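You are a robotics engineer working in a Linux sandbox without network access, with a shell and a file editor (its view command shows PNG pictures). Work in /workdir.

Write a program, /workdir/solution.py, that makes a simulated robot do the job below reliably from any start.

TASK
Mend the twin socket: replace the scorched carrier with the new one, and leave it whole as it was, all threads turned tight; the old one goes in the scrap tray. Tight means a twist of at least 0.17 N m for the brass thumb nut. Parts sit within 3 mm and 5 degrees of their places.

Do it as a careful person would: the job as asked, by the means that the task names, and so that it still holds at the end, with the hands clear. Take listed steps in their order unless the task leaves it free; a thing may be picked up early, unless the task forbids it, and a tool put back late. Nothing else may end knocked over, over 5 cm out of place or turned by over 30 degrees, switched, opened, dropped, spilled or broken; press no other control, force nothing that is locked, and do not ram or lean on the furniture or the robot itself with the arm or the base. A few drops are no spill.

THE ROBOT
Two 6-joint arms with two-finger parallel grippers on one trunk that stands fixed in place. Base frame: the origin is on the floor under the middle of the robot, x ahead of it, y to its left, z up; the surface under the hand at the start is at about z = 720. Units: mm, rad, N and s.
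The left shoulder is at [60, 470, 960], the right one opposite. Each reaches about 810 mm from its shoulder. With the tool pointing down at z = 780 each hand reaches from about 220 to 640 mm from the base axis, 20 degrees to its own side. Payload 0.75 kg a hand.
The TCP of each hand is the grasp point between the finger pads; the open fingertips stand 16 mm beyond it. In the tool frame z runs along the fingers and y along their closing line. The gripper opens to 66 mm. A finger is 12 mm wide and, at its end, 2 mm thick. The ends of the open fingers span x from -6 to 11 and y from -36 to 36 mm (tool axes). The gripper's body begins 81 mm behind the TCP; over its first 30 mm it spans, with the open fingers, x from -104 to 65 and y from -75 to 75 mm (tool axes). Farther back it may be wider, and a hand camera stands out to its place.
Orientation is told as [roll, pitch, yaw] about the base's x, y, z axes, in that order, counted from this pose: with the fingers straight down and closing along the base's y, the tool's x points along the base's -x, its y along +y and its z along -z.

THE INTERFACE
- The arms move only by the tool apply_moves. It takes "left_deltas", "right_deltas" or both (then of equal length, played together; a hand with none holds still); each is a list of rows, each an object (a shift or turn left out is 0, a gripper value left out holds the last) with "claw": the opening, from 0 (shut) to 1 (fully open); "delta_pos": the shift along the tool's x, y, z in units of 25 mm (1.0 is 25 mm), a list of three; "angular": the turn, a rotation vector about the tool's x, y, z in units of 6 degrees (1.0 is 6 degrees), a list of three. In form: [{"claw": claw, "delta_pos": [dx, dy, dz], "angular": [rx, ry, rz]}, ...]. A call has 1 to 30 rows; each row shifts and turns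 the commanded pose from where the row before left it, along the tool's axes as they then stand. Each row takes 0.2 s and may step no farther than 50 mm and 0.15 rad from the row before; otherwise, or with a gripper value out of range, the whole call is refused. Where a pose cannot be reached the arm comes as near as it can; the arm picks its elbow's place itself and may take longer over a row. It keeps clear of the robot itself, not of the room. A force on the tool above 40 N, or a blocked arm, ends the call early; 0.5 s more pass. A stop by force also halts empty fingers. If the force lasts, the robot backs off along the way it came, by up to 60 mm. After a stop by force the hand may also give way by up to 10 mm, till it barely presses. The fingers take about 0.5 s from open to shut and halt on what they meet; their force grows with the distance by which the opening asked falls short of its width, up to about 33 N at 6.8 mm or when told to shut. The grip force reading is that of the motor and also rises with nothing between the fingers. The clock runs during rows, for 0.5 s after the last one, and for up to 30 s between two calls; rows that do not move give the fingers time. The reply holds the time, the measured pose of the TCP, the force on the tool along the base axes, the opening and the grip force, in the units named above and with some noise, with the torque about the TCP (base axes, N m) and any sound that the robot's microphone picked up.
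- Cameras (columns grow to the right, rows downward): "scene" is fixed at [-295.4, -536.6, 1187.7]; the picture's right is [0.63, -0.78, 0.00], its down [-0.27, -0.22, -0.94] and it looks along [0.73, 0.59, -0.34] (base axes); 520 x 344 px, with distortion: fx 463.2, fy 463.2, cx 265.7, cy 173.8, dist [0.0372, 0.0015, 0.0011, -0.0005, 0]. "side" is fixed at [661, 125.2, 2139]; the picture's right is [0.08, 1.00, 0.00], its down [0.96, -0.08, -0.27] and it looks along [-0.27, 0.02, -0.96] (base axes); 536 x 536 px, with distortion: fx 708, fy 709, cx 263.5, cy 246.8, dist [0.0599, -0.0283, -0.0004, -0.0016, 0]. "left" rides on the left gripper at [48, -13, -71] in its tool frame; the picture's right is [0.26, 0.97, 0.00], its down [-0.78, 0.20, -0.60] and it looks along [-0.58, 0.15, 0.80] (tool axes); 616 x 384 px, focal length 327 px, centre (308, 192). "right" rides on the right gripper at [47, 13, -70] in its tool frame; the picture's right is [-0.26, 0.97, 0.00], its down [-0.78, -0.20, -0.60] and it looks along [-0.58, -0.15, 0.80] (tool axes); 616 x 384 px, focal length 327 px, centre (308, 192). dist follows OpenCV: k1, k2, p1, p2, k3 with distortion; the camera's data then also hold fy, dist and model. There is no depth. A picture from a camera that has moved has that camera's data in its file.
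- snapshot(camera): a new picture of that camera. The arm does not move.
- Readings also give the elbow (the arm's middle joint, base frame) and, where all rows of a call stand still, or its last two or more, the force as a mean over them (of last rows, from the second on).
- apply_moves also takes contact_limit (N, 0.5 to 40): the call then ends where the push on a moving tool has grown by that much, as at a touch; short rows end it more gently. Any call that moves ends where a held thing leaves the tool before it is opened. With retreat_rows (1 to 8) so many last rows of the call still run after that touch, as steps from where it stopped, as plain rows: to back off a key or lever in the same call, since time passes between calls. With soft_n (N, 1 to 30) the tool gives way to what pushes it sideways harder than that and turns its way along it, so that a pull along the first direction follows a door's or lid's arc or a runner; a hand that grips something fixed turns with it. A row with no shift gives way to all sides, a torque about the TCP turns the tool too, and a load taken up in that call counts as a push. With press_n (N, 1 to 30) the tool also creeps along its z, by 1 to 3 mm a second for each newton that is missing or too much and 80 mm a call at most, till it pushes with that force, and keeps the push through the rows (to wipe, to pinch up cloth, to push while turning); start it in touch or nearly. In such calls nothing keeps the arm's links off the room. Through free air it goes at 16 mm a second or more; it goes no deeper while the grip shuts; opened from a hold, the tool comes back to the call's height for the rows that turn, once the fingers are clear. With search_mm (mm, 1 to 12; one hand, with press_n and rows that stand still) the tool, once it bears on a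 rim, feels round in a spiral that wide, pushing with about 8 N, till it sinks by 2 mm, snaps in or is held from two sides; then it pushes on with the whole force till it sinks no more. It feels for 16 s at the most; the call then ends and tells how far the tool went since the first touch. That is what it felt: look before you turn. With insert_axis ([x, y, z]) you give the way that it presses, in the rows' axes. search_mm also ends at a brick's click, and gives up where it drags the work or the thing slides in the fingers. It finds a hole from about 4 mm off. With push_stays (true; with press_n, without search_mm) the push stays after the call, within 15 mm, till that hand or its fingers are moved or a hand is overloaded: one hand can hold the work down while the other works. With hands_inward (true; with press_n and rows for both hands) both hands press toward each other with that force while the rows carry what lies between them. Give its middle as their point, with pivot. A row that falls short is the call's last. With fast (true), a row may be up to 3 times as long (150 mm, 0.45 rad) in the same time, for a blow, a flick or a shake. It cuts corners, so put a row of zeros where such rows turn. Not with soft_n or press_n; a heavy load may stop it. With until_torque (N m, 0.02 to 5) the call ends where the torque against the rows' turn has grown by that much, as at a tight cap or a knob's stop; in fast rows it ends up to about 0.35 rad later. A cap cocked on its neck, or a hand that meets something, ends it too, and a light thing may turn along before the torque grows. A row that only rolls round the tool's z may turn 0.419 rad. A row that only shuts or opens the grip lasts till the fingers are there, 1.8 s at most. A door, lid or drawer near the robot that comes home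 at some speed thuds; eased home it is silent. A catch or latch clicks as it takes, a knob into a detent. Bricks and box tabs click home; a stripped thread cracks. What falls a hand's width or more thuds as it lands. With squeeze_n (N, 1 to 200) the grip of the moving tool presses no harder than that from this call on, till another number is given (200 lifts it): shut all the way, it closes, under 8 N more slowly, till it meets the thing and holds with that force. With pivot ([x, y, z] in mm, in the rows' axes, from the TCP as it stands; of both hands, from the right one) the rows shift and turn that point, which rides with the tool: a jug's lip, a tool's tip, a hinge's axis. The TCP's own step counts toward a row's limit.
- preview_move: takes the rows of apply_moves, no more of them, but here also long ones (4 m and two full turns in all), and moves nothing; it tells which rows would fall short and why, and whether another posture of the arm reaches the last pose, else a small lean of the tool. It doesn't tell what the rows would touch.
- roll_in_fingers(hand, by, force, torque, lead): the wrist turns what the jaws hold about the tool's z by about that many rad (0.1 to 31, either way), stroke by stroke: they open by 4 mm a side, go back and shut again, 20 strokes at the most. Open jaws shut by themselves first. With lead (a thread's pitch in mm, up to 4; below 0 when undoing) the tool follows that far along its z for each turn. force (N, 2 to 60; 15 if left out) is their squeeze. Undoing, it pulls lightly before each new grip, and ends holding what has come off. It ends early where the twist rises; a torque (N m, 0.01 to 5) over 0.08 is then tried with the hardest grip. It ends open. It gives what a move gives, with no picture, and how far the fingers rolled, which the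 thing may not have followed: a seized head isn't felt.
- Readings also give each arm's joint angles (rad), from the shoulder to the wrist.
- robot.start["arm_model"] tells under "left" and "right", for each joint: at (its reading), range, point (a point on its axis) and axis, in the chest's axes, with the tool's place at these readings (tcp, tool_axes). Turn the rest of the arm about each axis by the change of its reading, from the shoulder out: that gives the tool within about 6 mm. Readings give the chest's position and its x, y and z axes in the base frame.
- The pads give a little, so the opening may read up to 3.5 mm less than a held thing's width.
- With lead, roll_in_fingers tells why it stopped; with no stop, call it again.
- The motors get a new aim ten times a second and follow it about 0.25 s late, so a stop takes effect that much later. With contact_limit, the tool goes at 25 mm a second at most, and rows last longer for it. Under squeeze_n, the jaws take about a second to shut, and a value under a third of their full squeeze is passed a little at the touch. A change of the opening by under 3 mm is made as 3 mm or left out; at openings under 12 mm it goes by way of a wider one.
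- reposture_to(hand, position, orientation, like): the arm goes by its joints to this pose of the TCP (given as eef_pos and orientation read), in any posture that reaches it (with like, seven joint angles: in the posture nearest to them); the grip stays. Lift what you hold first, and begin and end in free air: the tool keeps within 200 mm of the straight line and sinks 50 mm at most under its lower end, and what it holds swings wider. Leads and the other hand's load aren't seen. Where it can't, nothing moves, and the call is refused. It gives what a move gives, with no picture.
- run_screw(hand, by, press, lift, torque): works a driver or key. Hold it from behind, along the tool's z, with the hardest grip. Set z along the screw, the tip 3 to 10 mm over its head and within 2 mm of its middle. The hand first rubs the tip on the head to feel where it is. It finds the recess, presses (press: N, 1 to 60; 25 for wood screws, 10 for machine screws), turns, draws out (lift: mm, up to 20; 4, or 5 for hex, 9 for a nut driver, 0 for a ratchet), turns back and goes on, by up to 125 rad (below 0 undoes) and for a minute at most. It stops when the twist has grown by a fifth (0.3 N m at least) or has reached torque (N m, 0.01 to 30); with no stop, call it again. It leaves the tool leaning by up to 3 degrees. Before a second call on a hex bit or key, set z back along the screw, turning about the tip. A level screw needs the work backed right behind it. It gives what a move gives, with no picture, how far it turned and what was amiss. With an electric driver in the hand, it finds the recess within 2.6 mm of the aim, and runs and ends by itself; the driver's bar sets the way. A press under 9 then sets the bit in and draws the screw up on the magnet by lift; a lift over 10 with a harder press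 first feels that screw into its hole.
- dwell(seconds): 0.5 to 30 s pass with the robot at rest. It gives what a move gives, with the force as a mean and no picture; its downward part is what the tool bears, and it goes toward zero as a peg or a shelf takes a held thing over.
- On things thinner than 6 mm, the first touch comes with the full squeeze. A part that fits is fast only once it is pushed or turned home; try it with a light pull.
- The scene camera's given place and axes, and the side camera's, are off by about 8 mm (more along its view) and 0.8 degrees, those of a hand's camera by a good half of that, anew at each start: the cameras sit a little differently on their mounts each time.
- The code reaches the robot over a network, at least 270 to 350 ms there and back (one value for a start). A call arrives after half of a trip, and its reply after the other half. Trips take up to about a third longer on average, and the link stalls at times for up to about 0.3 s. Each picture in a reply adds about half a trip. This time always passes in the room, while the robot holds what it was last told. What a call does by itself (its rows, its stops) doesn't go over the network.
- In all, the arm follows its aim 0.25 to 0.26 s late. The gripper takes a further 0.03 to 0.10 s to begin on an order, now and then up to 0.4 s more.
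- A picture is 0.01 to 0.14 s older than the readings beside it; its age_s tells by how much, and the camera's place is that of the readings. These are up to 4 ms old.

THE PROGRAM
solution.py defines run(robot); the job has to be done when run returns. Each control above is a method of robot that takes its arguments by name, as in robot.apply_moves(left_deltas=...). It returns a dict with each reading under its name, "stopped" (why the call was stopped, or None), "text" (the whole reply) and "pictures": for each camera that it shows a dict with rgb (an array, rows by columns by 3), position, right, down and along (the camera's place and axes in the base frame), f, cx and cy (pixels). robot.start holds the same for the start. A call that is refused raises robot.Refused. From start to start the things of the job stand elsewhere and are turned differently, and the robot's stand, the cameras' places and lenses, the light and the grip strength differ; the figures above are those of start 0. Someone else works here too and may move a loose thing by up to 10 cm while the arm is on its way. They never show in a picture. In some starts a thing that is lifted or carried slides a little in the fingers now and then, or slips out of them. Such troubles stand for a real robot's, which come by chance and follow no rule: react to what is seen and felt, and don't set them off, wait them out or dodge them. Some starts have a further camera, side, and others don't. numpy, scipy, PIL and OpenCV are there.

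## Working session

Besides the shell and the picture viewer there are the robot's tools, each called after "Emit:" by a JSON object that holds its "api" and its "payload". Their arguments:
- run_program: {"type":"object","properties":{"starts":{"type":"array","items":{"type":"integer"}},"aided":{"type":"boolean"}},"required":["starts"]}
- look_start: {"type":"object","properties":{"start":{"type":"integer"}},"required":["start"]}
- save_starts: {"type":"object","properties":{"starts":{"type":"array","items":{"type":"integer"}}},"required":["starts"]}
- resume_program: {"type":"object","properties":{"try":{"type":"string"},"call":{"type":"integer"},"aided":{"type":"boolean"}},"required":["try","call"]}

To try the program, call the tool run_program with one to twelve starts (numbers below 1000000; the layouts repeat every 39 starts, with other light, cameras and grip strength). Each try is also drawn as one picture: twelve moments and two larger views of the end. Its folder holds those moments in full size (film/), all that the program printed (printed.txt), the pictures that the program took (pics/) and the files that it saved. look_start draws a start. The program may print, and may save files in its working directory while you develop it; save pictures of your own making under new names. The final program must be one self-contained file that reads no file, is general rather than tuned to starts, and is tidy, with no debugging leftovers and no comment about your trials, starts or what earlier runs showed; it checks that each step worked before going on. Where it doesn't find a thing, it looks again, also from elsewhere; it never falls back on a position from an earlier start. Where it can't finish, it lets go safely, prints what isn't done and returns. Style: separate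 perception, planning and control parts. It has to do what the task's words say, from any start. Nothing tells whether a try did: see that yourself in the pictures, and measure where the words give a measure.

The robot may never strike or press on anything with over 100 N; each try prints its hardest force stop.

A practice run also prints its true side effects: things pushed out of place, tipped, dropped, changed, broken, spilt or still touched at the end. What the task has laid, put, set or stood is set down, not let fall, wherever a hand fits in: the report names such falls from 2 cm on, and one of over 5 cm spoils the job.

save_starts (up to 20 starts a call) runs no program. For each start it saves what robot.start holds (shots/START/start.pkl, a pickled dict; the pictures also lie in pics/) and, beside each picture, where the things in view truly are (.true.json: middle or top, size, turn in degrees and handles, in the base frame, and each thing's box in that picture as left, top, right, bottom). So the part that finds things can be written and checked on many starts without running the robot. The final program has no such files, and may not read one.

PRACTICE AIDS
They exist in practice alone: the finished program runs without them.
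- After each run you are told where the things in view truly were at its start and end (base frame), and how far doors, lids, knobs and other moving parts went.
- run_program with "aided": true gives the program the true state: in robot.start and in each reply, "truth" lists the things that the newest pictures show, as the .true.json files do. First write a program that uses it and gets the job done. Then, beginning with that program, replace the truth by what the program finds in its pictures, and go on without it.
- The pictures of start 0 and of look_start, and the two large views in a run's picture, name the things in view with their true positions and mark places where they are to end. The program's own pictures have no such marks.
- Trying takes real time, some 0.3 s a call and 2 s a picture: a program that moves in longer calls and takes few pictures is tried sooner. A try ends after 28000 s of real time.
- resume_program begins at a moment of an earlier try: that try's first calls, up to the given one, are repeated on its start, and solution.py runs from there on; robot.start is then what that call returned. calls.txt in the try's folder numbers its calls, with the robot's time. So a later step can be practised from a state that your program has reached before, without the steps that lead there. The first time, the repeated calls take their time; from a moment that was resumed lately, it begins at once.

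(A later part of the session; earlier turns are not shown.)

```bash
cd /workdir; cat src/p4_control.py
```

```text
# ======================================================================================
# Control
# ======================================================================================

FULL_OPENING = 66.
HARDEST_GRIP = 200.
JOINT_JERK = np.array([.8, 1.2, 1., 2.5, 2.5, 2.5]) * 1e-3


class Link:
    """The robot and its latest readings."""

    def __init__(self, robot):
        self.robot, self.readings = robot, robot.start

    def call(self, control, **arguments):
        try:
            reply = getattr(self.robot, control)(**arguments)
        except self.robot.Refused as refusal:
            raise Trouble(f'a call was refused: {refusal}')
        if 'time_s' in reply:
            self.readings = reply
        return reply


class JointLag:
    """How far each joint's command must lead it to move it back (first row) or forth (second row).

    Friction holds a joint still between the two. The shoulder's lag grows with the arm's reach.
    """
    BASE = np.array([[-1.8, -2, -13, -3, -3, -2.5], [1.8, 7, .5, 3, 3, 2.5]]) * 1e-3
    PER_MM = np.array([[0, -88, 0, 0, 0, 0], [0, -24, 0, 0, 0, 0]]) * 1e-6
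    GAIN = np.array([.1, .4, .3, .05, .15, 0])

    def __init__(self):
        self.learned = np.zeros((2, 6))

    def band(self, reach):
        """The middle and the half width of the band."""
        back, forth = self.BASE + self.PER_MM * reach + self.learned
        return (back + forth) / 2, np.maximum((forth - back) / 2, .0015)

    def learn(self, reach, ways, moved, lag):
        """Only a joint that has come some way shows its lag."""
        middle, half = self.band(reach)
        surplus = np.clip(lag - middle - ways * half, -.012, .012)
        self.learned += np.array([ways < 0, ways > 0]) * (moved * ways > .012) * self.GAIN * surplus


class Arm:
    """Moves one arm. Goals are true poses; the eye turns them into the poses that the robot reads."""

    def __init__(self, link, side):
        self.link, self.side = link, side
        self.kinematics, self.lag = Kinematics(link.readings, side), JointLag()
        self.eye = Eye(link.readings['pictures'][side], self.read, self.width)
        self.command, self.staleness = self.read, np.inf
        self.held, self.gripping = None, False

    def reading(self, name):
        return self.link.readings[f'{self.side}_{name}']

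    @property
    def read(self):
        return pose(self.reading('eef_pos'), Rotation.from_euler('xyz', self.reading('orientation')).as_matrix() @ FINGERS_DOWN)

    @property
    def T(self):
        return self.eye.true(self.read)

    @property
    def width(self):
        return self.reading('gripper_width')

    @property
    def twist(self):
        """The torque against a clockwise turn of the hand."""
        return self.reading('moment')[2]

    @property
    def joints(self):
        return self.kinematics.solve(self.read, np.array(self.reading('joint angles'))[Kinematics.JOINTS])

    @property
    def at_ease(self):
        """The command that holds the hand where it is, without pushing."""
        joints = self.joints
        return self.kinematics.forward(joints + self.lag.band(self.kinematics.reach(joints))[0])[0]

    def look(self):
        return self.eye.view(self.link.call('snapshot', camera=self.side)['pictures'][self.side], self.width)

    def grip(self, opening, squeeze=HARDEST_GRIP):
        self.link.call('apply_moves', **{f'{self.side}_deltas': [{'claw': opening / FULL_OPENING}]}, squeeze_n=squeeze)
        self.gripping = opening == 0

    def renew_command(self, stale=0):
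        """Commands outright the pose that the hand is in, for the sum of the steps strays a little with each call."""
        if self.staleness >= stale:
            command, self.staleness = self.at_ease, 0
            orientation = Rotation.from_matrix(command[:3, :3] @ FINGERS_DOWN).as_euler('xyz')
            try:
                self.link.call('reposture_to', hand=self.side, position=command[:3, 3].tolist(),
                               orientation=orientation.tolist(), like=self.reading('joint angles'))
                self.command = command
            except Trouble:
                self.send([command])

    def send(self, commands, **options):
        """Plays commanded poses; tells whether they were ended by a stop that the options ask for."""
        rows = []
        for command in commands:
            step = offset(self.command, command)
            most = .41 if norm(step[:5]) < 1e-6 else .145
            count = int(np.ceil(max(norm(step[:3]) / 45, norm(step[3:]) / most, 1e-9)))
            for left in range(count, 0, -1):
                part = np.round(offset(self.command, command) / left, 9)
                rows.append({'delta_pos': (part[:3] / 25).tolist(), 'angular': (part[3:] / np.radians(6)).tolist()})
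                self.command = nudged(self.command, part)
                self.staleness += norm(part[:3]) / 50
        for first in range(0, len(rows), 30):
            self.staleness += 1
            stopped = self.link.call('apply_moves', **{f'{self.side}_deltas': rows[first:first + 30]}, **options)['stopped']
            if stopped:
                self.command = self.read
                self.renew_command()
                if not options:
                    raise Trouble(stopped)
                return True
        return False

    def drive(self, commands):
        """Plays commanded joint angles."""
        self.send([self.kinematics.forward(joints)[0] for joints in commands])

    def follow(self, postures, free=True):
        """Goes through joint postures, leading each joint by its lag; free is whether the hand touches nothing."""
        before = self.joints
        ways, last, commands = np.zeros(6), before.copy(), []
        for joints in postures:
            moves = np.abs(joints - last) > .002
            ways[moves], last[moves] = np.sign(joints - last)[moves], joints[moves]
            middle, half = self.lag.band(self.kinematics.reach(joints))
            commands.append(joints + middle + half * ways)
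        self.drive(commands + commands[-1:])
        if free:
            after = self.joints
            self.lag.learn(self.kinematics.reach(after), ways, after - before, commands[-1] - after)

    def line(self, goal, step=25., free=True):
        self.renew_command(stale=9)
        postures = [self.joints]
        for T in self.kinematics.path(self.read, self.eye.as_read(goal), step):
            postures.append(self.kinematics.solve(T, postures[-1]))
        self.follow(postures[1:], free)

    def settle(self, goal, across=.7, upward=1.5, tilt=.02, yaw=.012, tries=5):
        """Works off what is left of the way to the goal, moving as few joints as will do."""
        weights, extra = 1 / np.array([across, across, upward, tilt, tilt, yaw]), np.zeros((2, 6))
        for _ in range(tries):
            self.renew_command(stale=4)
            miss, joints = gap(self.read, self.eye.as_read(goal)) * weights, self.joints
            if max(norm(miss[:2]), np.abs(miss[2:]).max()) < 1:
                return
            J, options = self.kinematics.forward(joints)[1] * weights[:, None], []
            for use in list(itertools.product((0, 1), repeat=6))[1:]:
                step = np.linalg.lstsq(J * use, miss, rcond=1e-9)[0] * use
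                options.append((np.sum((J @ step - miss) ** 2) + np.sum((J * use * JOINT_JERK) ** 2), step))
            step = min(options, key=lambda option: option[0])[1]
            step *= min(1, .03 / np.abs(step).max())
            middle, half = self.lag.band(self.kinematics.reach(joints))
            sides = np.array([step < 0, step > 0])
            self.drive([joints + step + middle + np.sign(step) * half + (extra * sides).sum(0)] * 3 + [joints + step + middle])
            extra += sides * .6 * np.clip(joints + step - self.joints, -.004, .004)

    def goto(self, goal, **tolerances):
        if norm(gap(self.T, goal) * [1, 1, 1, 100, 100, 100]) > 4:
            self.line(goal, 12.)
        self.settle(goal, **tolerances)

    def swung(self, T, by):
        """The joint angles after the shoulder alone has lifted the hand from the pose T."""
        joints = self.kinematics.solve(self.eye.as_read(T), self.joints)
        return joints + np.eye(6)[1] * by / self.kinematics.forward(joints)[1][2, 1]

    def poised(self, goal, height):
        """The pose from which a dip of that height ends at the goal."""
        return self.eye.true(self.kinematics.forward(self.swung(goal, height))[0])

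    def dip(self, by):
        """Goes down by the shoulder alone, on an arc that no other joint's lag disturbs."""
        self.follow([self.swung(self.T, -way) for way in np.arange(1, 5) * by / 4], free=False)

    def stir(self, centre, inner, outer, push=4.):
        """Bears lightly on what holds the hand up and moves it round the centre in a widening spiral."""
        joints = self.swung(at_height(centre, self.T[2, 3]), -push)
        middle, half = self.lag.band(self.kinematics.reach(joints))
        pushing, levers = joints + middle + half * [0, 1, .6, 0, 0, 0], norm(self.kinematics.forward(joints)[1][:2].T)
        commands = []
        for row, radius in enumerate(np.linspace(inner, outer, 20)):
            angle = row * 2 * np.pi / 6.5
            sideways, outward = (radius / levers[[0, 4]] + half[[0, 4]]) * [np.cos(angle), np.sin(angle)]
            commands.append(pushing + [sideways, 0, 0, 0, outward, sideways + .018 * np.sin(1.6 * angle)])
        self.drive(commands + [pushing])

    def rise(self, by, step=8., free=True):
        goal = shifted(self.T, UP * by)
        self.line(goal, step, free)
        if goal[2, 3] - self.T[2, 3] > 4:
            self.line(goal, step)

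    def travel(self, goal, height):
        """Goes to the goal, crossing over at that height or more."""
        if height > self.T[2, 3] + 3:
            self.rise(height - self.T[2, 3], 20.)
        self.line(at_height(goal, max(goal[2, 3], height)), 30.)
        if height > goal[2, 3] + 3:
            self.line(goal, 15.)

    def lower(self, goal, beyond, step=4.):
        """Goes down to a little beyond the goal unless something holds the hand up; returns its height over the goal."""
        aim = left = self.T[2, 3] - goal[2, 3]
        while aim > -beyond:
            aim = max(aim - step, -beyond)
            self.line(shifted(goal, UP * aim), 3., free=False)
            before, left = left, self.T[2, 3] - goal[2, 3]
            if left - aim > 2.5 and before - left < step / 2:
                break
        return left

    def roll(self, to, step=.4, **options):
        """Turns the last joint alone."""
        angle = to - self.kinematics.posture(self.command)[2]
        count = max(1, int(np.ceil(abs(angle) / step)))
        return self.send([rolled(self.command, angle * (index + 1) / count) for index in range(count)], **options)
```

```bash
cd /workdir; sed -n 1,270p src/p5_job.py
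```

```text
# ======================================================================================
# The job
# ======================================================================================

STROKE = 1.5 * np.pi
THREAD_LENGTH, PITCH = 6., 1.
RISE = PITCH * STROKE / (2 * np.pi)
SEATED_TWIST, FINAL_TWIST = .15, .38  # the wrist's reading includes up to 0.12 N m of its own friction
NUT_STIFFNESS = 1.5  # N m for each rad, at the most
NUDGES = [(0, 0), (0, 0), (0, 1), (0, -1), (1.2, 0), (-1.2, 0)]


def between_jaws(local):
    """A part's pose in the tool frame once the jaws have centred it."""
    up, across = unit(local[:3, 2] * [1, 0, 1]), Y * (1 if local[1, 1] >= 0 else -1)
    return pose(local[:3, 3] * [1, 0, 1], np.c_[np.cross(across, up), across, up])


class Handler:
    """Finds, takes and places parts."""

    def __init__(self, robot):
        self.link = Link(robot)
        self.arms = [Arm(self.link, side) for side in ('left', 'right')]
        self.scene = Scene([arm.eye for arm in self.arms])
        self.planner = Planner(self.scene, self.arms)
        self.working = None

    # ---- moving about

    def withdraw(self, arm):
        rest = pose((280, .9 * arm.kinematics.shoulder[1], 1000), FINGERS_DOWN)
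        arm.travel(rest, self.planner.travel_height(arm, rest))

    def go(self, arm, goal):
        if self.working not in (None, arm):
            self.withdraw(self.working)
        self.working = arm
        arm.travel(goal, self.planner.travel_height(arm, goal))

    # ---- looking

    def view_from(self, arm, goal):
        self.go(arm, goal)
        view, load = arm.look(), arm.held
        if load is not None:
            corners = load.corners(load.local)
            view.mask(apply(arm.eye.mount, np.r_[corners, corners + load.local[:3, 2] * load.height]))
        return view

    def sweep(self, missing, dropped=False):
        """Looks over the whole table, from new places each round, till the parts are found; returns the views."""
        views = []
        for middle, yaw in ((20, 0), (-60, .5), (100, -.5)):
            for arm, x in itertools.product(self.arms, (160, 260, 360, 450)):
                place = level((x, middle + .53 * arm.kinematics.shoulder[1], 1060), yaw)
                views.append(self.view_from(arm, place @ pose(rotation=FINGERS_DOWN)))
            missing = [part for part in missing if not self.scene.search(views, part, self.planner.range, dropped)]
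            if not missing:
                return views
        raise DeadEnd(f'the {missing[0].name} was not found')

    def survey(self):
        """Finds the socket, the tray and the new carrier, and maps the table around them."""
        scene = self.scene
        for arm in sorted(self.arms, key=lambda arm: abs(arm.T[1, 3])):
            self.withdraw(arm)
        views = self.sweep([scene.block, scene.tray, scene.new])
        for arm in self.arms[::-1]:
            views.append(self.view_from(arm, self.planner.viewpoint(arm, scene.block.T[:3, 3], 950)))
            scene.track(views[-1], scene.block) or scene.search(views[-1:], scene.block, self.planner.range)
        self.planner.map_table(views)

    def find(self, arm, part, dropped=False):
        """Looks round the place where a part was last, ever wider, till it shows."""
        views, place = [], part.T[:3, 3]
        near = norm(TableMap.POINTS - place[:2]) < 140
        for height, shifts in ((930, [(0, 0)]), (980, [(-80, 0), (30, 80), (30, -80)]), (1050, [(-120, 130), (-120, -130), (60, 0)])):
            views += [self.view_from(arm, self.planner.viewpoint(arm, place + np.r_[shift, 0], height)) for shift in shifts]
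            if self.scene.search(views, part, near, dropped):
                return
        self.sweep([part], dropped=True)

    def observe(self, arm, part):
        """Takes a picture and corrects the poses of the hand's load, the part and what the part rides on."""
        view, root, before = arm.look(), part.root, part.root.T
        if arm.held is not None:
            self.check_load(arm, view)
        if not self.scene.track(view, root):
            self.find(arm, root)
            raise Trouble(f'the {root.name} was not where it had been')
        if norm(gap(before, root.T) * [1, 1, 1, 0, 0, 100]) > 30:
            raise Trouble(f'the {root.name} has moved')
        return view

    def check_grip(self, arm):
        """Notices an empty hand, and finds what it has lost."""
        part = arm.held
        if part is not None and arm.width < part.size[1] - 4:
            arm.held = None
            self.scene.lay(part, on_table(part.T), spread(30, 1, 1, 30))
            arm.grip(FULL_OPENING)
            self.find(arm, part, dropped=True)
            raise Trouble(f'the {part.name} has slipped out')

    def check_load(self, arm, view):
        """Measures how the held part sits in the fingers."""
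        self.check_grip(arm)
        part = arm.held
        part.local = between_jaws(part.local)
        if len(self.scene.family(part)) > 1 or part.shows_well:
            if not self.scene.measure(view, part, spread((2, .6), 2, (1, 3), 1)):
                self.scene.measure(view, part, spread((6, .6), 5, (1, 12), 1))

    # ---- taking

    def reach_for(self, arm, part, grasp):
        """Brings the open fingers round a part."""
        above = UP * (part.size[2] - part.tip_height + 5)
        self.go(arm, shifted(part.T @ grasp, above + UP * 30))
        arm.grip(part.opening)
        self.observe(arm, part)
        arm.goto(shifted(part.T @ grasp, above), across=1.5)
        self.observe(arm, part)
        arm.goto(shifted(part.T @ grasp, above), across=.7)
        if arm.lower(part.T @ grasp, beyond=0, step=8.) > 4:
            arm.rise(15)
            raise Trouble(f'the fingers did not get round the {part.name}')
        arm.settle(part.T @ grasp, across=.7, upward=.8)

    def shut_on(self, arm, part, squeeze):
        arm.grip(0, squeeze)
        if abs(arm.width - part.size[1] + 1) > 3.5:
            arm.grip(part.opening)
            raise Trouble(f'the fingers did not shut on the {part.name}')

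    def lift(self, arm, part):
        """Grips the part that the fingers are round, and draws it straight out of its seat."""
        self.shut_on(arm, part, part.squeeze)
        height = 12 if part.parent is None else part.depth + 8
        if part.parent is not None:
            self.scene.loosen(part.root, spread(1.5, 0, 0, 1))
        part.local, part.parent, arm.held = between_jaws(inverse(arm.T) @ part.T), arm, part
        arm.rise(height, step=3., free=False)
        self.check_load(arm, arm.look())

    def take(self, part, arm, grasp):
        part.failed_grasps.append(grasp)
        self.reach_for(arm, part, grasp)
        self.lift(arm, part)
        part.failed_grasps.clear()

    def holder(self, part):
        return next((arm for arm in self.arms if arm.held is part), None)

    # ---- placing

    def let_go(self, arm):
        part = arm.held
        arm.renew_command()
        arm.grip(min(part.size[1] + 15, part.opening))
        arm.held = None
        arm.rise(part.size[2] - part.tip_height + 15, step=5.)

    def set_down(self, arm, place, leeway=6.):
        """Lowers the held part onto a level surface; tells whether that was as low as expected."""
        part = arm.held
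        goal = place @ inverse(part.local)
        arm.goto(shifted(goal, UP * (leeway + 2)), across=2.5, upward=2.5, yaw=.05)
        return arm.lower(goal, beyond=12) < leeway

    def park(self, part, taker=None, worth=OUT_OF_REACH):
        """Puts a part on a free place of the table."""
        arm = self.holder(part)
        if arm is None:
            cost, arm, grasp = self.planner.grasp(part)
            if cost >= OUT_OF_REACH and part.parent is self.scene.old:
                return self.park(part.parent)
            if cost >= OUT_OF_REACH:
                raise DeadEnd(f'the {part.name} is out of reach')
            self.take(part, arm, grasp)
        place = self.planner.parking(arm, part, taker, worth)
        self.go(arm, shifted(place @ inverse(part.local), UP * 20))
        self.check_load(arm, arm.look())
        if not self.set_down(arm, place):
            self.planner.avoid(part, place)
            raise Trouble(f'something is in the way of the {part.name}')
        self.scene.lay(part, on_table(part.T), spread(2, .2, .3, 2))
        self.let_go(arm)
        self.observe(arm, part)

    def fetch(self, part, onto, seats):
        """Gets a part into a hand that can bring it to one of the seats, by way of the table if need be."""
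        goals = [onto.T @ seat for seat in seats]
        for _ in range(4):
            last_cost, taker, _ = self.planner.grasp(part, goals, onto, source=False)
            if last_cost >= OUT_OF_REACH:
                break
            if self.holder(part) is None:
                cost, arm, grasp = self.planner.grasp(part, goals, onto)
                if cost < min(OUT_OF_REACH, last_cost + self.planner.grasp(part)[0] + 6):
                    self.take(part, arm, grasp)
            arm = self.holder(part)
            if arm and part.held_well and self.planner.strain(arm, np.array(goals) @ inverse(part.local), part).min() < OUT_OF_REACH:
                return arm
            self.park(part, taker)
        raise DeadEnd(f'no hand can bring the {part.name} to the {onto.name}')

    def look_past(self, arm, onto, seat):
        """Looks at a seat from beside it, where the load hides less."""
        part = arm.held
        aside = onto.T[:3, 1] * np.sign(onto.T[:3, 1] @ (arm.kinematics.shoulder - onto.T[:3, 3])) * part.aside
        self.go(arm, shifted(onto.T @ seat @ inverse(part.local), aside + UP * (part.depth + 12)))
        self.observe(arm, onto)
        arm.line(shifted(onto.T @ seat @ inverse(part.local), UP * (part.depth + 10)), 12.)

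    def aim(self, arm, onto, seat):
        """Holds the load just over its seat, looking and correcting in turn; returns the tool's goal."""
        part = arm.held
        for _ in range(0 if part is self.scene.cover else 3):
            view = self.observe(arm, onto)
            if onto.parent is not None:
                self.scene.measure(view, onto, spread(.6, .2, .2, 1))
            above = arm.poised(shifted(onto.T @ seat @ inverse(part.local), UP * part.depth), 3.5)
            if norm(gap(arm.T, above) * [1, 1, .3, 30, 30, 30]) < 2.5:
                break
            arm.goto(above, across=1.)
        return onto.T @ seat @ inverse(part.local)

    def pass_rim(self, arm, rim):
        """Works the load past a rim that may hold it up with the tool at that pose; tells whether it is past."""
        arm.goto(arm.poised(rim, 3.5), across=.5, yaw=.008)
        arm.dip(arm.T[2, 3] - rim[2, 3] + 4.5)
        caught = max(arm.T[2, 3], rim[2, 3] - .2)
        for radii in ((.6, 2.), (2., 3.4)):
            if arm.T[2, 3] > caught - 1.8:
                arm.stir(rim, *radii)
        return arm.T[2, 3] <= caught - 1.8

    def insert(self, arm, onto, seats):
        """Sets the held part into its seat and lets go."""
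        part = arm.held
        seat = self.planner.seat(arm, part, onto, seats)
        self.go(arm, shifted(onto.T @ seat @ inverse(part.local), UP * (part.depth + 15)))
        for nudge in NUDGES:
            if part.aside:
                self.look_past(arm, onto, seat)
            goal = self.aim(arm, onto, shifted(seat, np.r_[nudge, 0]))
            self.scene.loosen(onto.root, spread(1, 0, 0, .5))
            if all(self.pass_rim(arm, shifted(goal, UP * rim)) for rim in part.rims):
                goal = at_height(arm.T, goal[2, 3])
                if arm.lower(goal, beyond=4) > 1.5:
                    arm.stir(goal, 1., 2.)
                if arm.T[2, 3] < goal[2, 3] + .4 * part.rims[-1]:
                    part.parent, part.local = onto, seat
                    self.let_go(arm)
                    return seat
            arm.rise(goal[2, 3] + part.depth + 6 - arm.T[2, 3], step=4., free=False)
        raise Trouble(f'the {part.name} did not go in')

    def fit(self, part, onto, seats):
        """Brings a part into its seat, and checks that it sits there."""
        arm = self.fetch(part, onto, seats)
        seat = self.insert(arm, onto, seats)
        if not self.scene.measure(self.observe(arm, onto), part, spread(1.5, 3, 4, 2)):
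            raise Trouble(f'the {part.name} does not show in its seat')
        miss = offset(seat, part.local)
        if norm(miss[:3]) > 2.5 or norm(miss[3:]) > .07:
            raise Trouble(f'the {part.name} is not right in its seat')
        part.local = level(part.local[:3, 3] * [1, 1, 0] + seat[2, 3] * UP, yaw_of(part.local))
```

```bash
cd /workdir; sed -n 271,520p src/p5_job.py
```

```text
class Job(Handler):
    """The steps of the repair."""

    def __init__(self, robot):
        super().__init__(robot)
        self.pushed = np.zeros(6)

    def steps(self):
        scene = self.scene
        both_ways = [scene.old.seat, scene.old.seat @ level((0, 0, 0), np.pi)]
        return ([('find the parts', self.survey), ('bring the socket within reach', self.slide_near)]
                + [('take off a thumb nut', partial(self.unscrew, nut)) for nut in scene.nuts]
                + [('take off the cover', partial(self.park, scene.cover)),
                   ('take out the scorched carrier', partial(self.park, scene.old, self.arms[1], 2)),
                   ('seat the new carrier', partial(self.fit, scene.new, scene.block, both_ways))]
                + [('move a contact bar', partial(self.move_bar, bar)) for bar in scene.bars]
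                + [('put the scorched carrier in the tray', self.scrap),
                   ('put the cover on', partial(self.fit, scene.cover, scene.block, [scene.cover.seat]))]
                + [('screw a thumb nut on', partial(self.screw_on, nut)) for nut in scene.nuts]
                + [('check that the first nut is still tight', partial(self.tighten, scene.nuts[0])),
                   ('slide the socket back', self.slide_back)])

    # ---- carriers and bars

    def move_bar(self, bar):
        """The bar gets the same place in the socket as it had."""
        new = self.scene.new
        self.fit(bar, new, [level((0, 0, 0), np.pi * (new.local[0, 0] < 0)) @ bar.seat])

    def scrap(self):
        old, tray = self.scene.old, self.scene.tray
        seats = [level(UP * TRAY_FLOOR, yaw) for yaw in np.radians(range(0, 360, 30))]
        arm = self.fetch(old, tray, seats)
        seat = self.planner.seat(arm, old, tray, seats)
        self.go(arm, shifted(tray.T @ seat @ inverse(old.local), UP * 75))
        self.observe(arm, tray)
        arm.line(shifted(tray.T @ seat @ inverse(old.local), UP * 40))
        if not self.set_down(arm, tray.T @ seat, leeway=14.):
            raise Trouble('the scorched carrier did not get down into the tray')
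        self.scene.lay(old, shifted(on_table(old.T), UP * TRAY_FLOOR), spread(3, 2, 2, 3))
        self.let_go(arm)
        arm.rise(50, step=20.)
        self.observe(arm, tray)
        if norm(gap(tray.T, old.T)[:2]) > 35:
            raise Trouble('the scorched carrier is not in the tray')
        old.local, old.parent = inverse(tray.T) @ old.T, tray

    # ---- the socket's place

    @contextmanager
    def pushing(self):
        """Adds up how far the hands have moved the socket, so that this can be undone."""
        before = self.scene.block.T
        try:
            yield
        finally:
            self.pushed += gap(before, self.scene.block.T)

    def slide(self, handle, goal):
        """Slides the socket over the table to the goal, by one of its parts; tells whether a hand could do that."""
        block = self.scene.block
        cost, arm, grasp = self.planner.grasp(handle, [goal @ handle.local], block)
        if cost >= OUT_OF_REACH or handle.parent is not block:
            return False
        self.reach_for(arm, handle, grasp)
        with self.pushing():
            self.shut_on(arm, handle, HARDEST_GRIP)
            held = inverse(arm.T) @ block.T
            try:
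                arm.line(goal @ inverse(held), 4., free=False)
            finally:
                self.scene.lay(block, on_table(arm.T @ held), spread(5, .2, .2, 8))
            arm.renew_command()
            arm.grip(handle.opening)
            arm.rise(handle.size[2] + 10)
            self.observe(arm, block)
        return True

    def slide_near(self):
        """Slides the socket to where the hands can work on all of it, if it is not there."""
        block = self.scene.block
        for _ in range(3):
            goal = shifted(block.T, self.planner.socket_shift())
            if norm(gap(block.T, goal)) < 1:
                return
            if not self.slide(self.scene.cover, goal):
                for nut in self.scene.nuts:
                    self.slide(nut, shifted(block.T, gap(block.T @ nut.seat, goal @ nut.seat)[:3]))

    def slide_back(self):
        """Slides the socket back to its place, or as far toward it as the hands reach."""
        way = -self.pushed * [1, 1, 0, 0, 0, 1]
        if norm(way[:2]) > 20 or abs(way[5]) > .25:
            if not any(self.slide(self.scene.cover, stepped(self.scene.block.T, share * way)) for share in (1, .7, .4)):
                raise DeadEnd('its place is out of reach')

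    # ---- thumb nuts

    def nut_arm(self, nut):
        """The arm that turns this nut."""
        if self.planner.nut_arm(nut)[1] > NUT_REACH + 6:
            self.slide_near()
        arm, distance = self.planner.nut_arm(nut)
        if distance > LONGEST_REACH:
            raise DeadEnd('a thumb nut is out of reach')
        return arm

    def nut_height(self, arm, nut):
        """How far a nut on its stud stands above the cover."""
        with self.pushing():
            view = self.observe(arm, nut)
        if not self.scene.measure(view, nut, spread(.4, 3, .5, .1)):
            raise Trouble('a thumb nut does not show on its stud')
        height = nut.local[2, 3] - nut.seat[2, 3]
        nut.local = shifted(nut.seat, UP * height)
        return height

    def straddle(self, arm, nut, roll):
        """Brings the fingers round a nut on its stud, with the last joint at roll."""
        grasp = pose(UP * (nut.tip_height + FINGERTIP), FINGERS_DOWN)
        self.reach_for(arm, nut, rolled(grasp, roll - arm.kinematics.posture(arm.eye.as_read(nut.T @ grasp))[2]))

    def grip_nut(self, arm, nut, roll):
        """Takes a fresh grip on the nut that the fingers are round."""
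        arm.roll(roll)
        arm.settle(at_height(arm.T, nut.T[2, 3] + nut.tip_height + FINGERTIP), across=1., upward=1.)
        self.shut_on(arm, nut, HARDEST_GRIP)

    def stroke(self, arm, nut, way, **options):
        """Turns a nut up (way 1) or down (way -1) by one stroke; tells whether it came to a stop."""
        self.grip_nut(arm, nut, -way * STROKE / 2)
        stopped = arm.roll(way * STROKE / 2, **options)
        arm.grip(nut.opening)
        height = nut.local[2, 3] - nut.seat[2, 3] + way * RISE
        nut.local = shifted(nut.seat, UP * np.clip(height, 0, THREAD_LENGTH))
        return stopped

    def wrench(self, arm, nut, way):
        """Turns a nut while pressing down, so that the socket does not turn along; tells whether it has come tight.

        Upward it only breaks the nut loose. Downward it goes in ever smaller steps as the twist rises.
        """
        roll, twists = -way * STROKE / 2, [0., 0.]
        self.grip_nut(arm, nut, roll)
        arm.renew_command()
        arm.dip(6)
        if way > 0:
            arm.roll(roll + 1.2, step=.08)
        while way < 0 and roll > -STROKE / 2 and np.mean(twists[-2:]) < FINAL_TWIST:
            roll -= np.clip((FINAL_TWIST + .03 - twists[-1]) / NUT_STIFFNESS, .03, .2)
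            arm.roll(roll, step=.1)
            twists.append(arm.twist)
        arm.renew_command()
        arm.grip(nut.opening)
        self.scene.loosen(self.scene.block, spread(2, 0, 0, 3))
        return np.mean(twists[-2:]) >= FINAL_TWIST

    def unscrew(self, nut):
        if self.holder(nut) is None and nut.parent is not None:
            arm = self.nut_arm(nut)
            self.straddle(arm, nut, -STROKE / 2)
            for _ in range(5):
                height = self.nut_height(arm, nut)
                if height > THREAD_LENGTH - .6:
                    break
                if height < 1:
                    self.wrench(arm, nut, 1)
                for _ in range(int(np.ceil((THREAD_LENGTH - height) / RISE))):
                    self.stroke(arm, nut, 1)
            else:
                raise Trouble('a thumb nut does not come up')
            self.stroke(arm, nut, 1)
            self.grip_nut(arm, nut, 0)
            self.lift(arm, nut)
        self.park(nut)

    def screw_on(self, nut):
        self.nut_arm(nut)
        if nut.parent is not self.scene.block:
            self.fit(nut, self.scene.block, [nut.seat @ level(UP * THREAD_LENGTH, yaw) for yaw in nut.turns])
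        self.tighten(nut)

    def tighten(self, nut):
        """Runs a nut down its thread, if it is not down yet, and turns it tight."""
        arm = self.nut_arm(nut)
        self.straddle(arm, nut, STROKE / 2)
        for _ in range(10):
            height = self.nut_height(arm, nut)
            free = 0 if nut.tight else min(int((height - .45) / RISE), 4)
            strokes = (self.stroke(arm, nut, -1, step=.4 if height - index * RISE > 2.5 else .2, until_torque=SEATED_TWIST)
                       for index in range(free))
            if (any(strokes) or free < 4) and self.wrench(arm, nut, -1):
                nut.tight = self.nut_height(arm, nut) < 1.8
                if not nut.tight:
                    raise DeadEnd('a thumb nut has jammed above its seat')
                arm.rise(25)
                return
            nut.tight = False
        raise Trouble('a thumb nut does not come tight')

    # ---- running the steps

    def recover(self):
        """After a mishap, frees a hand that grips something fixed, and looks for what it may have lost."""
        arm = self.working
        if arm is not None and arm.held is None and arm.gripping:
            arm.renew_command()
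            arm.grip(min(arm.width + 12, FULL_OPENING))
        elif arm is not None:
            self.check_grip(arm)

    def carry_out(self, step):
        for attempt in range(8):
            try:
                if attempt:
                    self.recover()
                return step()
            except Trouble as trouble:
                print(f'Trying again: {trouble}.')
        raise DeadEnd('it did not work after several tries')

    def clear_hand(self, arm):
        self.recover()
        if arm.held is not None:
            self.park(arm.held)
        self.withdraw(arm)

    def finish(self):
        """Puts down whatever a hand still holds, and draws both hands back."""
        for arm in self.arms:
            with suppress(DeadEnd):
                self.carry_out(partial(self.clear_hand, arm))


def run(robot):
    job = Job(robot)
    steps = job.steps()
    for index, (name, step) in enumerate(steps):
        try:
            job.carry_out(step)
        except DeadEnd as reason:
            print(f'Cannot {name}: {reason}. Not done: ' + '; '.join(name for name, _ in steps[index:]))
            break
    job.finish()
```

```bash
cd /workdir; cat tools/ed.py tools/mk.sh tools/build.sh; echo ------; cat tools/plan.py; echo ------; cat tools/ld.py; echo -----; cat tools/tmap.py; echo ----; cat tools/sum.py; ls tools dev runs | head -120
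```

```text
def sub(path, a, b):
    path=[p for p in __import__('glob').glob('/workdir/src/'+path+'*')][0] if not path.startswith('/') else path
    s=open(path).read(); assert s.count(a)==1,(path,a,s.count(a)); open(path,'w').write(s.replace(a,b))
def put(path, start, end, text):
    """replaces from the line that begins with start up to (not including) the one that begins with end"""
    path=[p for p in __import__('glob').glob('/workdir/src/'+path+'*')][0] if not path.startswith('/') else path
    s=open(path).read(); assert s.count(start)==1,(start,s.count(start)); i=s.index(start)
    j=len(s) if end is None else s.index(end,i+len(start)); open(path,'w').write(s[:i]+text+s[j:])
#!/bin/bash
# mk.sh [body]  : builds, freezes a version, writes the dev wrapper as solution.py
cd /workdir; tools/build.sh || exit 1
v=build/mend_$(date +%d%H%M%S).py; cp build/mend.py $v
body=${1:-"M.run(robot)"}
cat > solution.py <<P
import sys; sys.path.insert(0, '/workdir/dev')
from hooks import *
M = load('/workdir/$v'); install(M)
def run(robot):
    $body
    flush(); print('calls', S.n, 'pics', S.pic, 'real %.0f cpu %.0f' % (time.time() - S.t0, time.process_time()))
P
#!/bin/bash
cd /workdir
python3 - <<'P'
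import glob
open('build/mend.py','w').write('\n\n'.join(open(f).read().rstrip('\n')+'\n' for f in sorted(glob.glob('src/p*.py'))))
P
python3 -c "import sys;sys.path.insert(0,'build');import mend"
------
"""offline planning check over the layouts"""
import sys,pickle,json,glob,time,numpy as np
sys.path.insert(0,'build'); import mend as M
np.set_printoptions(precision=0,suppress=True)
def things(s):
    T={}
    for f in glob.glob('shots/%d/pics/*.true.json'%s):
        for t in json.load(open(f))['things']: T.setdefault(t['name'],t)
    return T
class R: pass
for s in map(int,sys.argv[1:]) if len(sys.argv)>1 else range(39):
    r=R(); r.start=pickle.load(open('shots/%d/start.pkl'%s,'rb')); j=M.Job(r); sc=j.scene; T=things(s); P=j.planner
    def L(n,z=720):
        t=T[n]; c=t.get('centre',t.get('top')); return M.level((c[0],c[1],z),np.radians(t['yaw']))
    try: sc.block.local=L('socket block'); sc.tray.local=L('scrap tray'); sc.new.local=L('new carrier',726)
    except KeyError as e: print(s,'missing',e); continue
    P.clutter=P.unsure=P.clutter*0
    t0=time.time(); sh=P.socket_shift(); dt=time.time()-t0
    def row(): return 'nuts %s cover/old/bar %s'%([a.side[0]+'%.0f'%d for a,d in map(P.nut_arm,sc.nuts)],' '.join('%s%.0f'%(g[1].side[0],g[0]) for g in map(P.grasp,[sc.cover,sc.old]+sc.bars)))
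    a=row(); b=''
    if M.norm(sh)>0:
        c=P.grasp(sc.cover,[M.shifted(sc.cover.T,sh)],sc.block)[0]
        sc.block.local=M.shifted(sc.block.T,sh); b='-> %s by %s %.0f %s (%.0fs)'%(sh[:2],'cover' if c<1e3 else 'nuts',c,row(),dt)
    g=P.grasp(sc.new); seats=[sc.tray.T@M.level(M.UP*4,y) for y in np.radians(range(0,360,30))]
    print(s,a,'new %s%.0f'%(g[1].side[0],g[0]),'tray %.0f'%P.grasp(sc.old,seats,sc.tray,source=False)[0],b.replace("'",''))
------
import sys,pickle,glob,time
sys.path.insert(0,'/workdir/dev');sys.path.insert(0,'/workdir/tools')
import hooks
M=hooks.load('/workdir/build/mend.py');globals().update({k:v for k,v in vars(M).items() if not k.startswith('__')})
from mont import mont
np.set_printoptions(precision=1,suppress=True,linewidth=220)
def rundir(p): return sorted(glob.glob('/workdir/runs/%s*'%p))[-1]
def stream(path):
    with open(path,'rb') as f:
        while True:
            try: yield pickle.load(f)
            except EOFError: return
def log(p): return list(stream(rundir(p)+'/log.pkl'))
def views(p,which=None):
    """yields (index, job, arm, view) as they were just before the picture was used"""
    for i,n,side,r,stated,f,rgb,job in stream(rundir(p)+'/views.pkl'):
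        if which is not None and i not in which: continue
        job=pickle.loads(job);job.link.readings=r;arm=[a for a in job.arms if a.side==side][0]
        pic=dict(rgb=rgb,f=f,cx=308,cy=192,position=stated[:3,3],right=stated[:3,0],down=stated[:3,1],along=stated[:3,2])
        yield i,job,arm,arm.eye.view(pic,arm.width)
def draw(v,fits,scale=1.5,label=''):
    im=cv2.resize(v.rgb.astype(np.uint8),None,fx=scale,fy=scale,interpolation=cv2.INTER_CUBIC)
    for f in fits:
        label+=' %.2f'%f.share
        if not f.count: continue
        for uv,h in zip(v.project(apply(f.T,f.outline.points)),f.hit):
            x,y=((uv+.5)*scale).astype(int);im[max(y,0):max(y+2,0),max(x,0):max(x+2,0)]=(0,200,255) if h>.4 else (255,0,255)
    cv2.putText(im,label,(4,18),0,.6,(255,255,0),2)
    return im
def commands(L,side,K,cmd=None):
    """per call: commanded joints of each row, joints read before and after"""
    out=[];q=None
    def read(r): return pose(r[side+'_eef_pos'],Rotation.from_euler('xyz',r[side+'_orientation']).as_matrix()@FINGERS_DOWN)
    for n,c,k,r in L:
        if 'time_s' not in r: continue
        qa=K.solve(read(r),np.array(r[side+'_joint angles'])[K.JOINTS]);rows=[];q=qa if q is None else q
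        if c=='reposture_to' and k['hand']==side: cmd=pose(k['position'],Rotation.from_euler('xyz',k['orientation']).as_matrix()@FINGERS_DOWN);rows=[K.solve(cmd,qa)]
        elif c=='apply_moves' and side+'_deltas' in k and cmd is not None:
            qq=q
            for row in k[side+'_deltas']:
                cmd=nudged(cmd,np.r_[np.array(row.get('delta_pos',[0,0,0]))*25,np.array(row.get('angular',[0,0,0]))*np.radians(6)]);qq=K.solve(cmd,qq);rows.append(qq)
            if r['stopped']: cmd=read(r)
        if rows: out.append((n,np.array(rows),q,qa,r,k))
        q=qa
    return out
from scipy.spatial import cKDTree
def calibrate(build,par,free,data,iters=4,psd=1.5):
    """data: dicts with V, prior, doubt, blockers"""
    par=dict(par);p0=dict(par)
    for it in range(iters):
        for d in data:
            Md=build(par)
            f=locate(d['V'],Md,d['prior'],d['doubt'],d.get('blockers',()),swell=.3)
            d['T']=f.T;d['fit']=f
        if not free: break
        H=np.eye(len(free))/psd**2;g=-np.array([par[k]-p0[k] for k in free])/psd**2
        for d in data:
            V=d['V'];O=Outline(V,build(par),d['T'],d.get('blockers',()))
            if len(O.points)<10: continue
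            at,cl=O.peaks(V,6);like=cl*np.exp(-.5*(at/(3.5 if it<iters-2 else 1.3))**2);j=like.argmax(1);w=like.max(1)*O.weight;a=at[np.arange(len(j)),j]
            def shift(p,T):
                Q=Outline(V,build(p),T,(),margin=-50);t=cKDTree(np.c_[Q.uv,Q.shape*1e3,Q.normal*20]);dist,i=t.query(np.c_[O.uv,O.shape*1e3,O.normal*20])
                return np.where(dist<15,((Q.uv[i]-O.uv)*Q.normal[i]).sum(1),0)
            J=[np.clip(shift({**par,k:par[k]+.05},d['T'])/.05,-8,8) for k in free]
            e=np.r_[[.05]*3,[5e-4]*3]
            Jp=[((V.project(apply(nudged(d['T'],np.eye(6)[k]*e[k]),O.points))-O.uv)*O.normal).sum(1)/e[k] for k in range(6)]
            Jb=[np.array([0,1,0,-1,0,1.])[O.channel],np.isin(O.channel,(YELLOW,METAL))*1.]
            A=np.array(J+Jp+Jb).T;Hh=(A.T*w)@A/2;gg=A.T@(w*a)/2;n=len(free);P=np.linalg.inv(d['doubt'])
            Hh[n:n+6,n:n+6]+=P;gg[n:n+6]-=P@offset(d['prior'],d['T']);Hh[-2:,-2:]+=np.eye(2)/.3**2;K=Hh[:n,n:]@np.linalg.inv(Hh[n:,n:])
            H+=Hh[:n,:n]-K@Hh[n:,:n];g+=gg[:n]-K@gg[n:]
        for k,dx in zip(free,np.linalg.solve(H,g)):par[k]+=dx
    if free: print({k:(round(float(par[k]),2),round(float(s),2)) for k,s in zip(free,np.sqrt(np.diag(np.linalg.inv(H))))})
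    print('share',[round(d['fit'].share,2) for d in data])
    return par
def crop(v,fits,at,scale=3,size=400,label=''):
    c=v.project(at)*scale;im=np.pad(draw(v,fits,scale),((size,size),(size,size),(0,0)))
    x,y=np.clip(c+size//2,0,np.array(im.shape[1::-1])-size).astype(int);im=im[y:y+size,x:x+size].copy()
    cv2.putText(im,label+' '.join(' %.2f'%f.share for f in fits),(4,18),0,.6,(255,255,0),2);return im
-----
"""tmap.py run... : the table as the survey saw it, with clutter, unsure and the true things"""
exec(open('tools/ld.py').read())
ims=[]
for run in sys.argv[1:]:
    V=list(views(run,range(1,12)));job=V[-1][1];vs=[]
    for i,j,a,v in V[:10]:
        v.eye=[x for x in job.arms if x.side==a.side][0].eye; vs.append(v)
    P=job.planner;P.map_table(vs)
    pts=np.dstack([TableMap.POINTS,np.full(P.clutter.shape,723.)]);tot=0;W=1e-12
    for v in vs:
        l=apply(inverse(v.camera),pts);uv=v.project(l).astype(np.float32);st=(v.camera[2,3]-723)/norm(l);w=v.sees(uv)*(l[...,2]>0)*(st>.5)*st**16
        tot=tot+cv2.remap(v.rgb,uv[...,0],uv[...,1],1)*w[...,None];W=W+w
    im=cv2.resize((tot/W[...,None]).astype(np.uint8),None,fx=2,fy=2)
    for g,c in((P.clutter>.5,(255,0,255)),(P.unsure>.35,(0,255,255))):
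        cv2.drawContours(im,cv2.findContours(cv2.resize(g.astype(np.uint8),None,fx=2,fy=2),cv2.RETR_LIST,1)[0],-1,c,1)
    tr={}
    for n,c,k,r in log(run)[:100]:
        for t in r.get('truth',[]):
            if 'centre' in t: tr.setdefault(t['name'],t)
    for nm in('leaflet','clothes peg'):
        if nm in tr:
            t=tr[nm];c=apply(level(t['centre'],np.radians(t['yaw'])),np.array([(-1,-1,0),(1,-1,0),(1,1,0),(-1,1,0)])*t['size']/2)[:,:2]
            cv2.polylines(im,[((c-TableMap.POINTS[0,0])/1.5)[:,::-1].astype(np.int32)],True,(0,255,0),1)
    cv2.putText(im,run,(4,18),0,.6,(255,255,0),2);ims.append(im)
ims+=[ims[0]*0]*(len(ims)%2)
cv2.imwrite('/tmp/m.png',np.vstack([np.hstack(ims[k:k+2]) for k in range(0,len(ims),2)])[...,::-1])
----
"""sum.py RUN : one line per start with the calls per step, and the troubles"""
import sys,glob,re
for d in sorted(glob.glob('/workdir/runs/%s*'%sys.argv[1]),key=lambda d:int(d.split('start')[-1])):
    try: L=open(d+'/trace.txt').read().split('\n')
    except: continue
    steps=[(int(l.split()[0]),l.split()[4]) for l in L if '=== STEP' in l]; last=[l for l in L if l.strip()][-1].split()
    ends=[s[0] for s in steps[1:]]+[int(last[0])]
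    print(d.split('_')[-1],' '.join('%s:%d'%(s[1],e-s[0]) for s,e in zip(steps,ends)),'| calls',last[0],'t',last[1])
    st=None;out=[]
    for l in L:
        if '=== STEP' in l: st=l.split()[4]
        if 'TROUBLE' in l: out.append('[%s c%s] %s'%(st,l.split()[0],re.sub(r'stopped in row \d+ \(\w+ hand\): |the |; the commanded.*','',l.split('TROUBLE')[1].strip())[:48]))
    if out: print('   ','; '.join(out[:int(sys.argv[2]) if len(sys.argv)>2 else 8]))
    for l in open(d+'/printed.txt').read().split('\n'):
        if l.startswith('Cannot') or 'Error' in l: print('    ',l.split('Not done')[0][:150])
dev:
__pycache__
arm0.py
ctl.py
exp1.py
exp2.py
exp3.py
exp4.py
exp5.py
hooks.py
kin.py
models.py
vis.py

runs:
003_start0
004_start0
005_start0
006_start7
007_start7
008_start7
009_start7
010_start7
011_start7
012_start7
013_start7
014_start0
014_start14
014_start18
014_start19
014_start2
014_start25
014_start4
014_start9
015_start7
016_start12
016_start7
017_start12
017_start7
018_start7
019_start12
020_start12
021_start12
022_start12
022_start17
022_start28
022_start7
023_start12
023_start17
023_start7
024_start12
024_start17
024_start7
025_start12
025_start17
025_start28
025_start29
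025_start38
025_start7
026_start29
027_start0
027_start19
027_start20
027_start21
027_start24
027_start29
027_start33
027_start6
028_start7
029_start0
029_start13
029_start15
029_start25
029_start29
029_start33
029_start36
029_start4
029_start6
029_start7

tools:
build.sh
cal2.py
calib.py
ed.py
g.sh
ins.py
layouts.pkl
ld.py
mk.sh
mont.py
ortho.py
plan.py
reach.py
show.py
sum.py
summ.py
surv.py
t.py
tmap.py
tr.sh
v.py
```

```bash
cd /workdir; cat solution.py | head -30; cat dev/trace.py 2>/dev/null | head -150
```

```text
import sys; sys.path.insert(0, '/workdir/dev')
from hooks import *
M = load('/workdir/build/mend_01211503.py'); install(M)
def run(robot):
    M.run(robot)
    flush(); print('calls', S.n, 'pics', S.pic, 'real %.0f cpu %.0f' % (time.time() - S.t0, time.process_time()))
```

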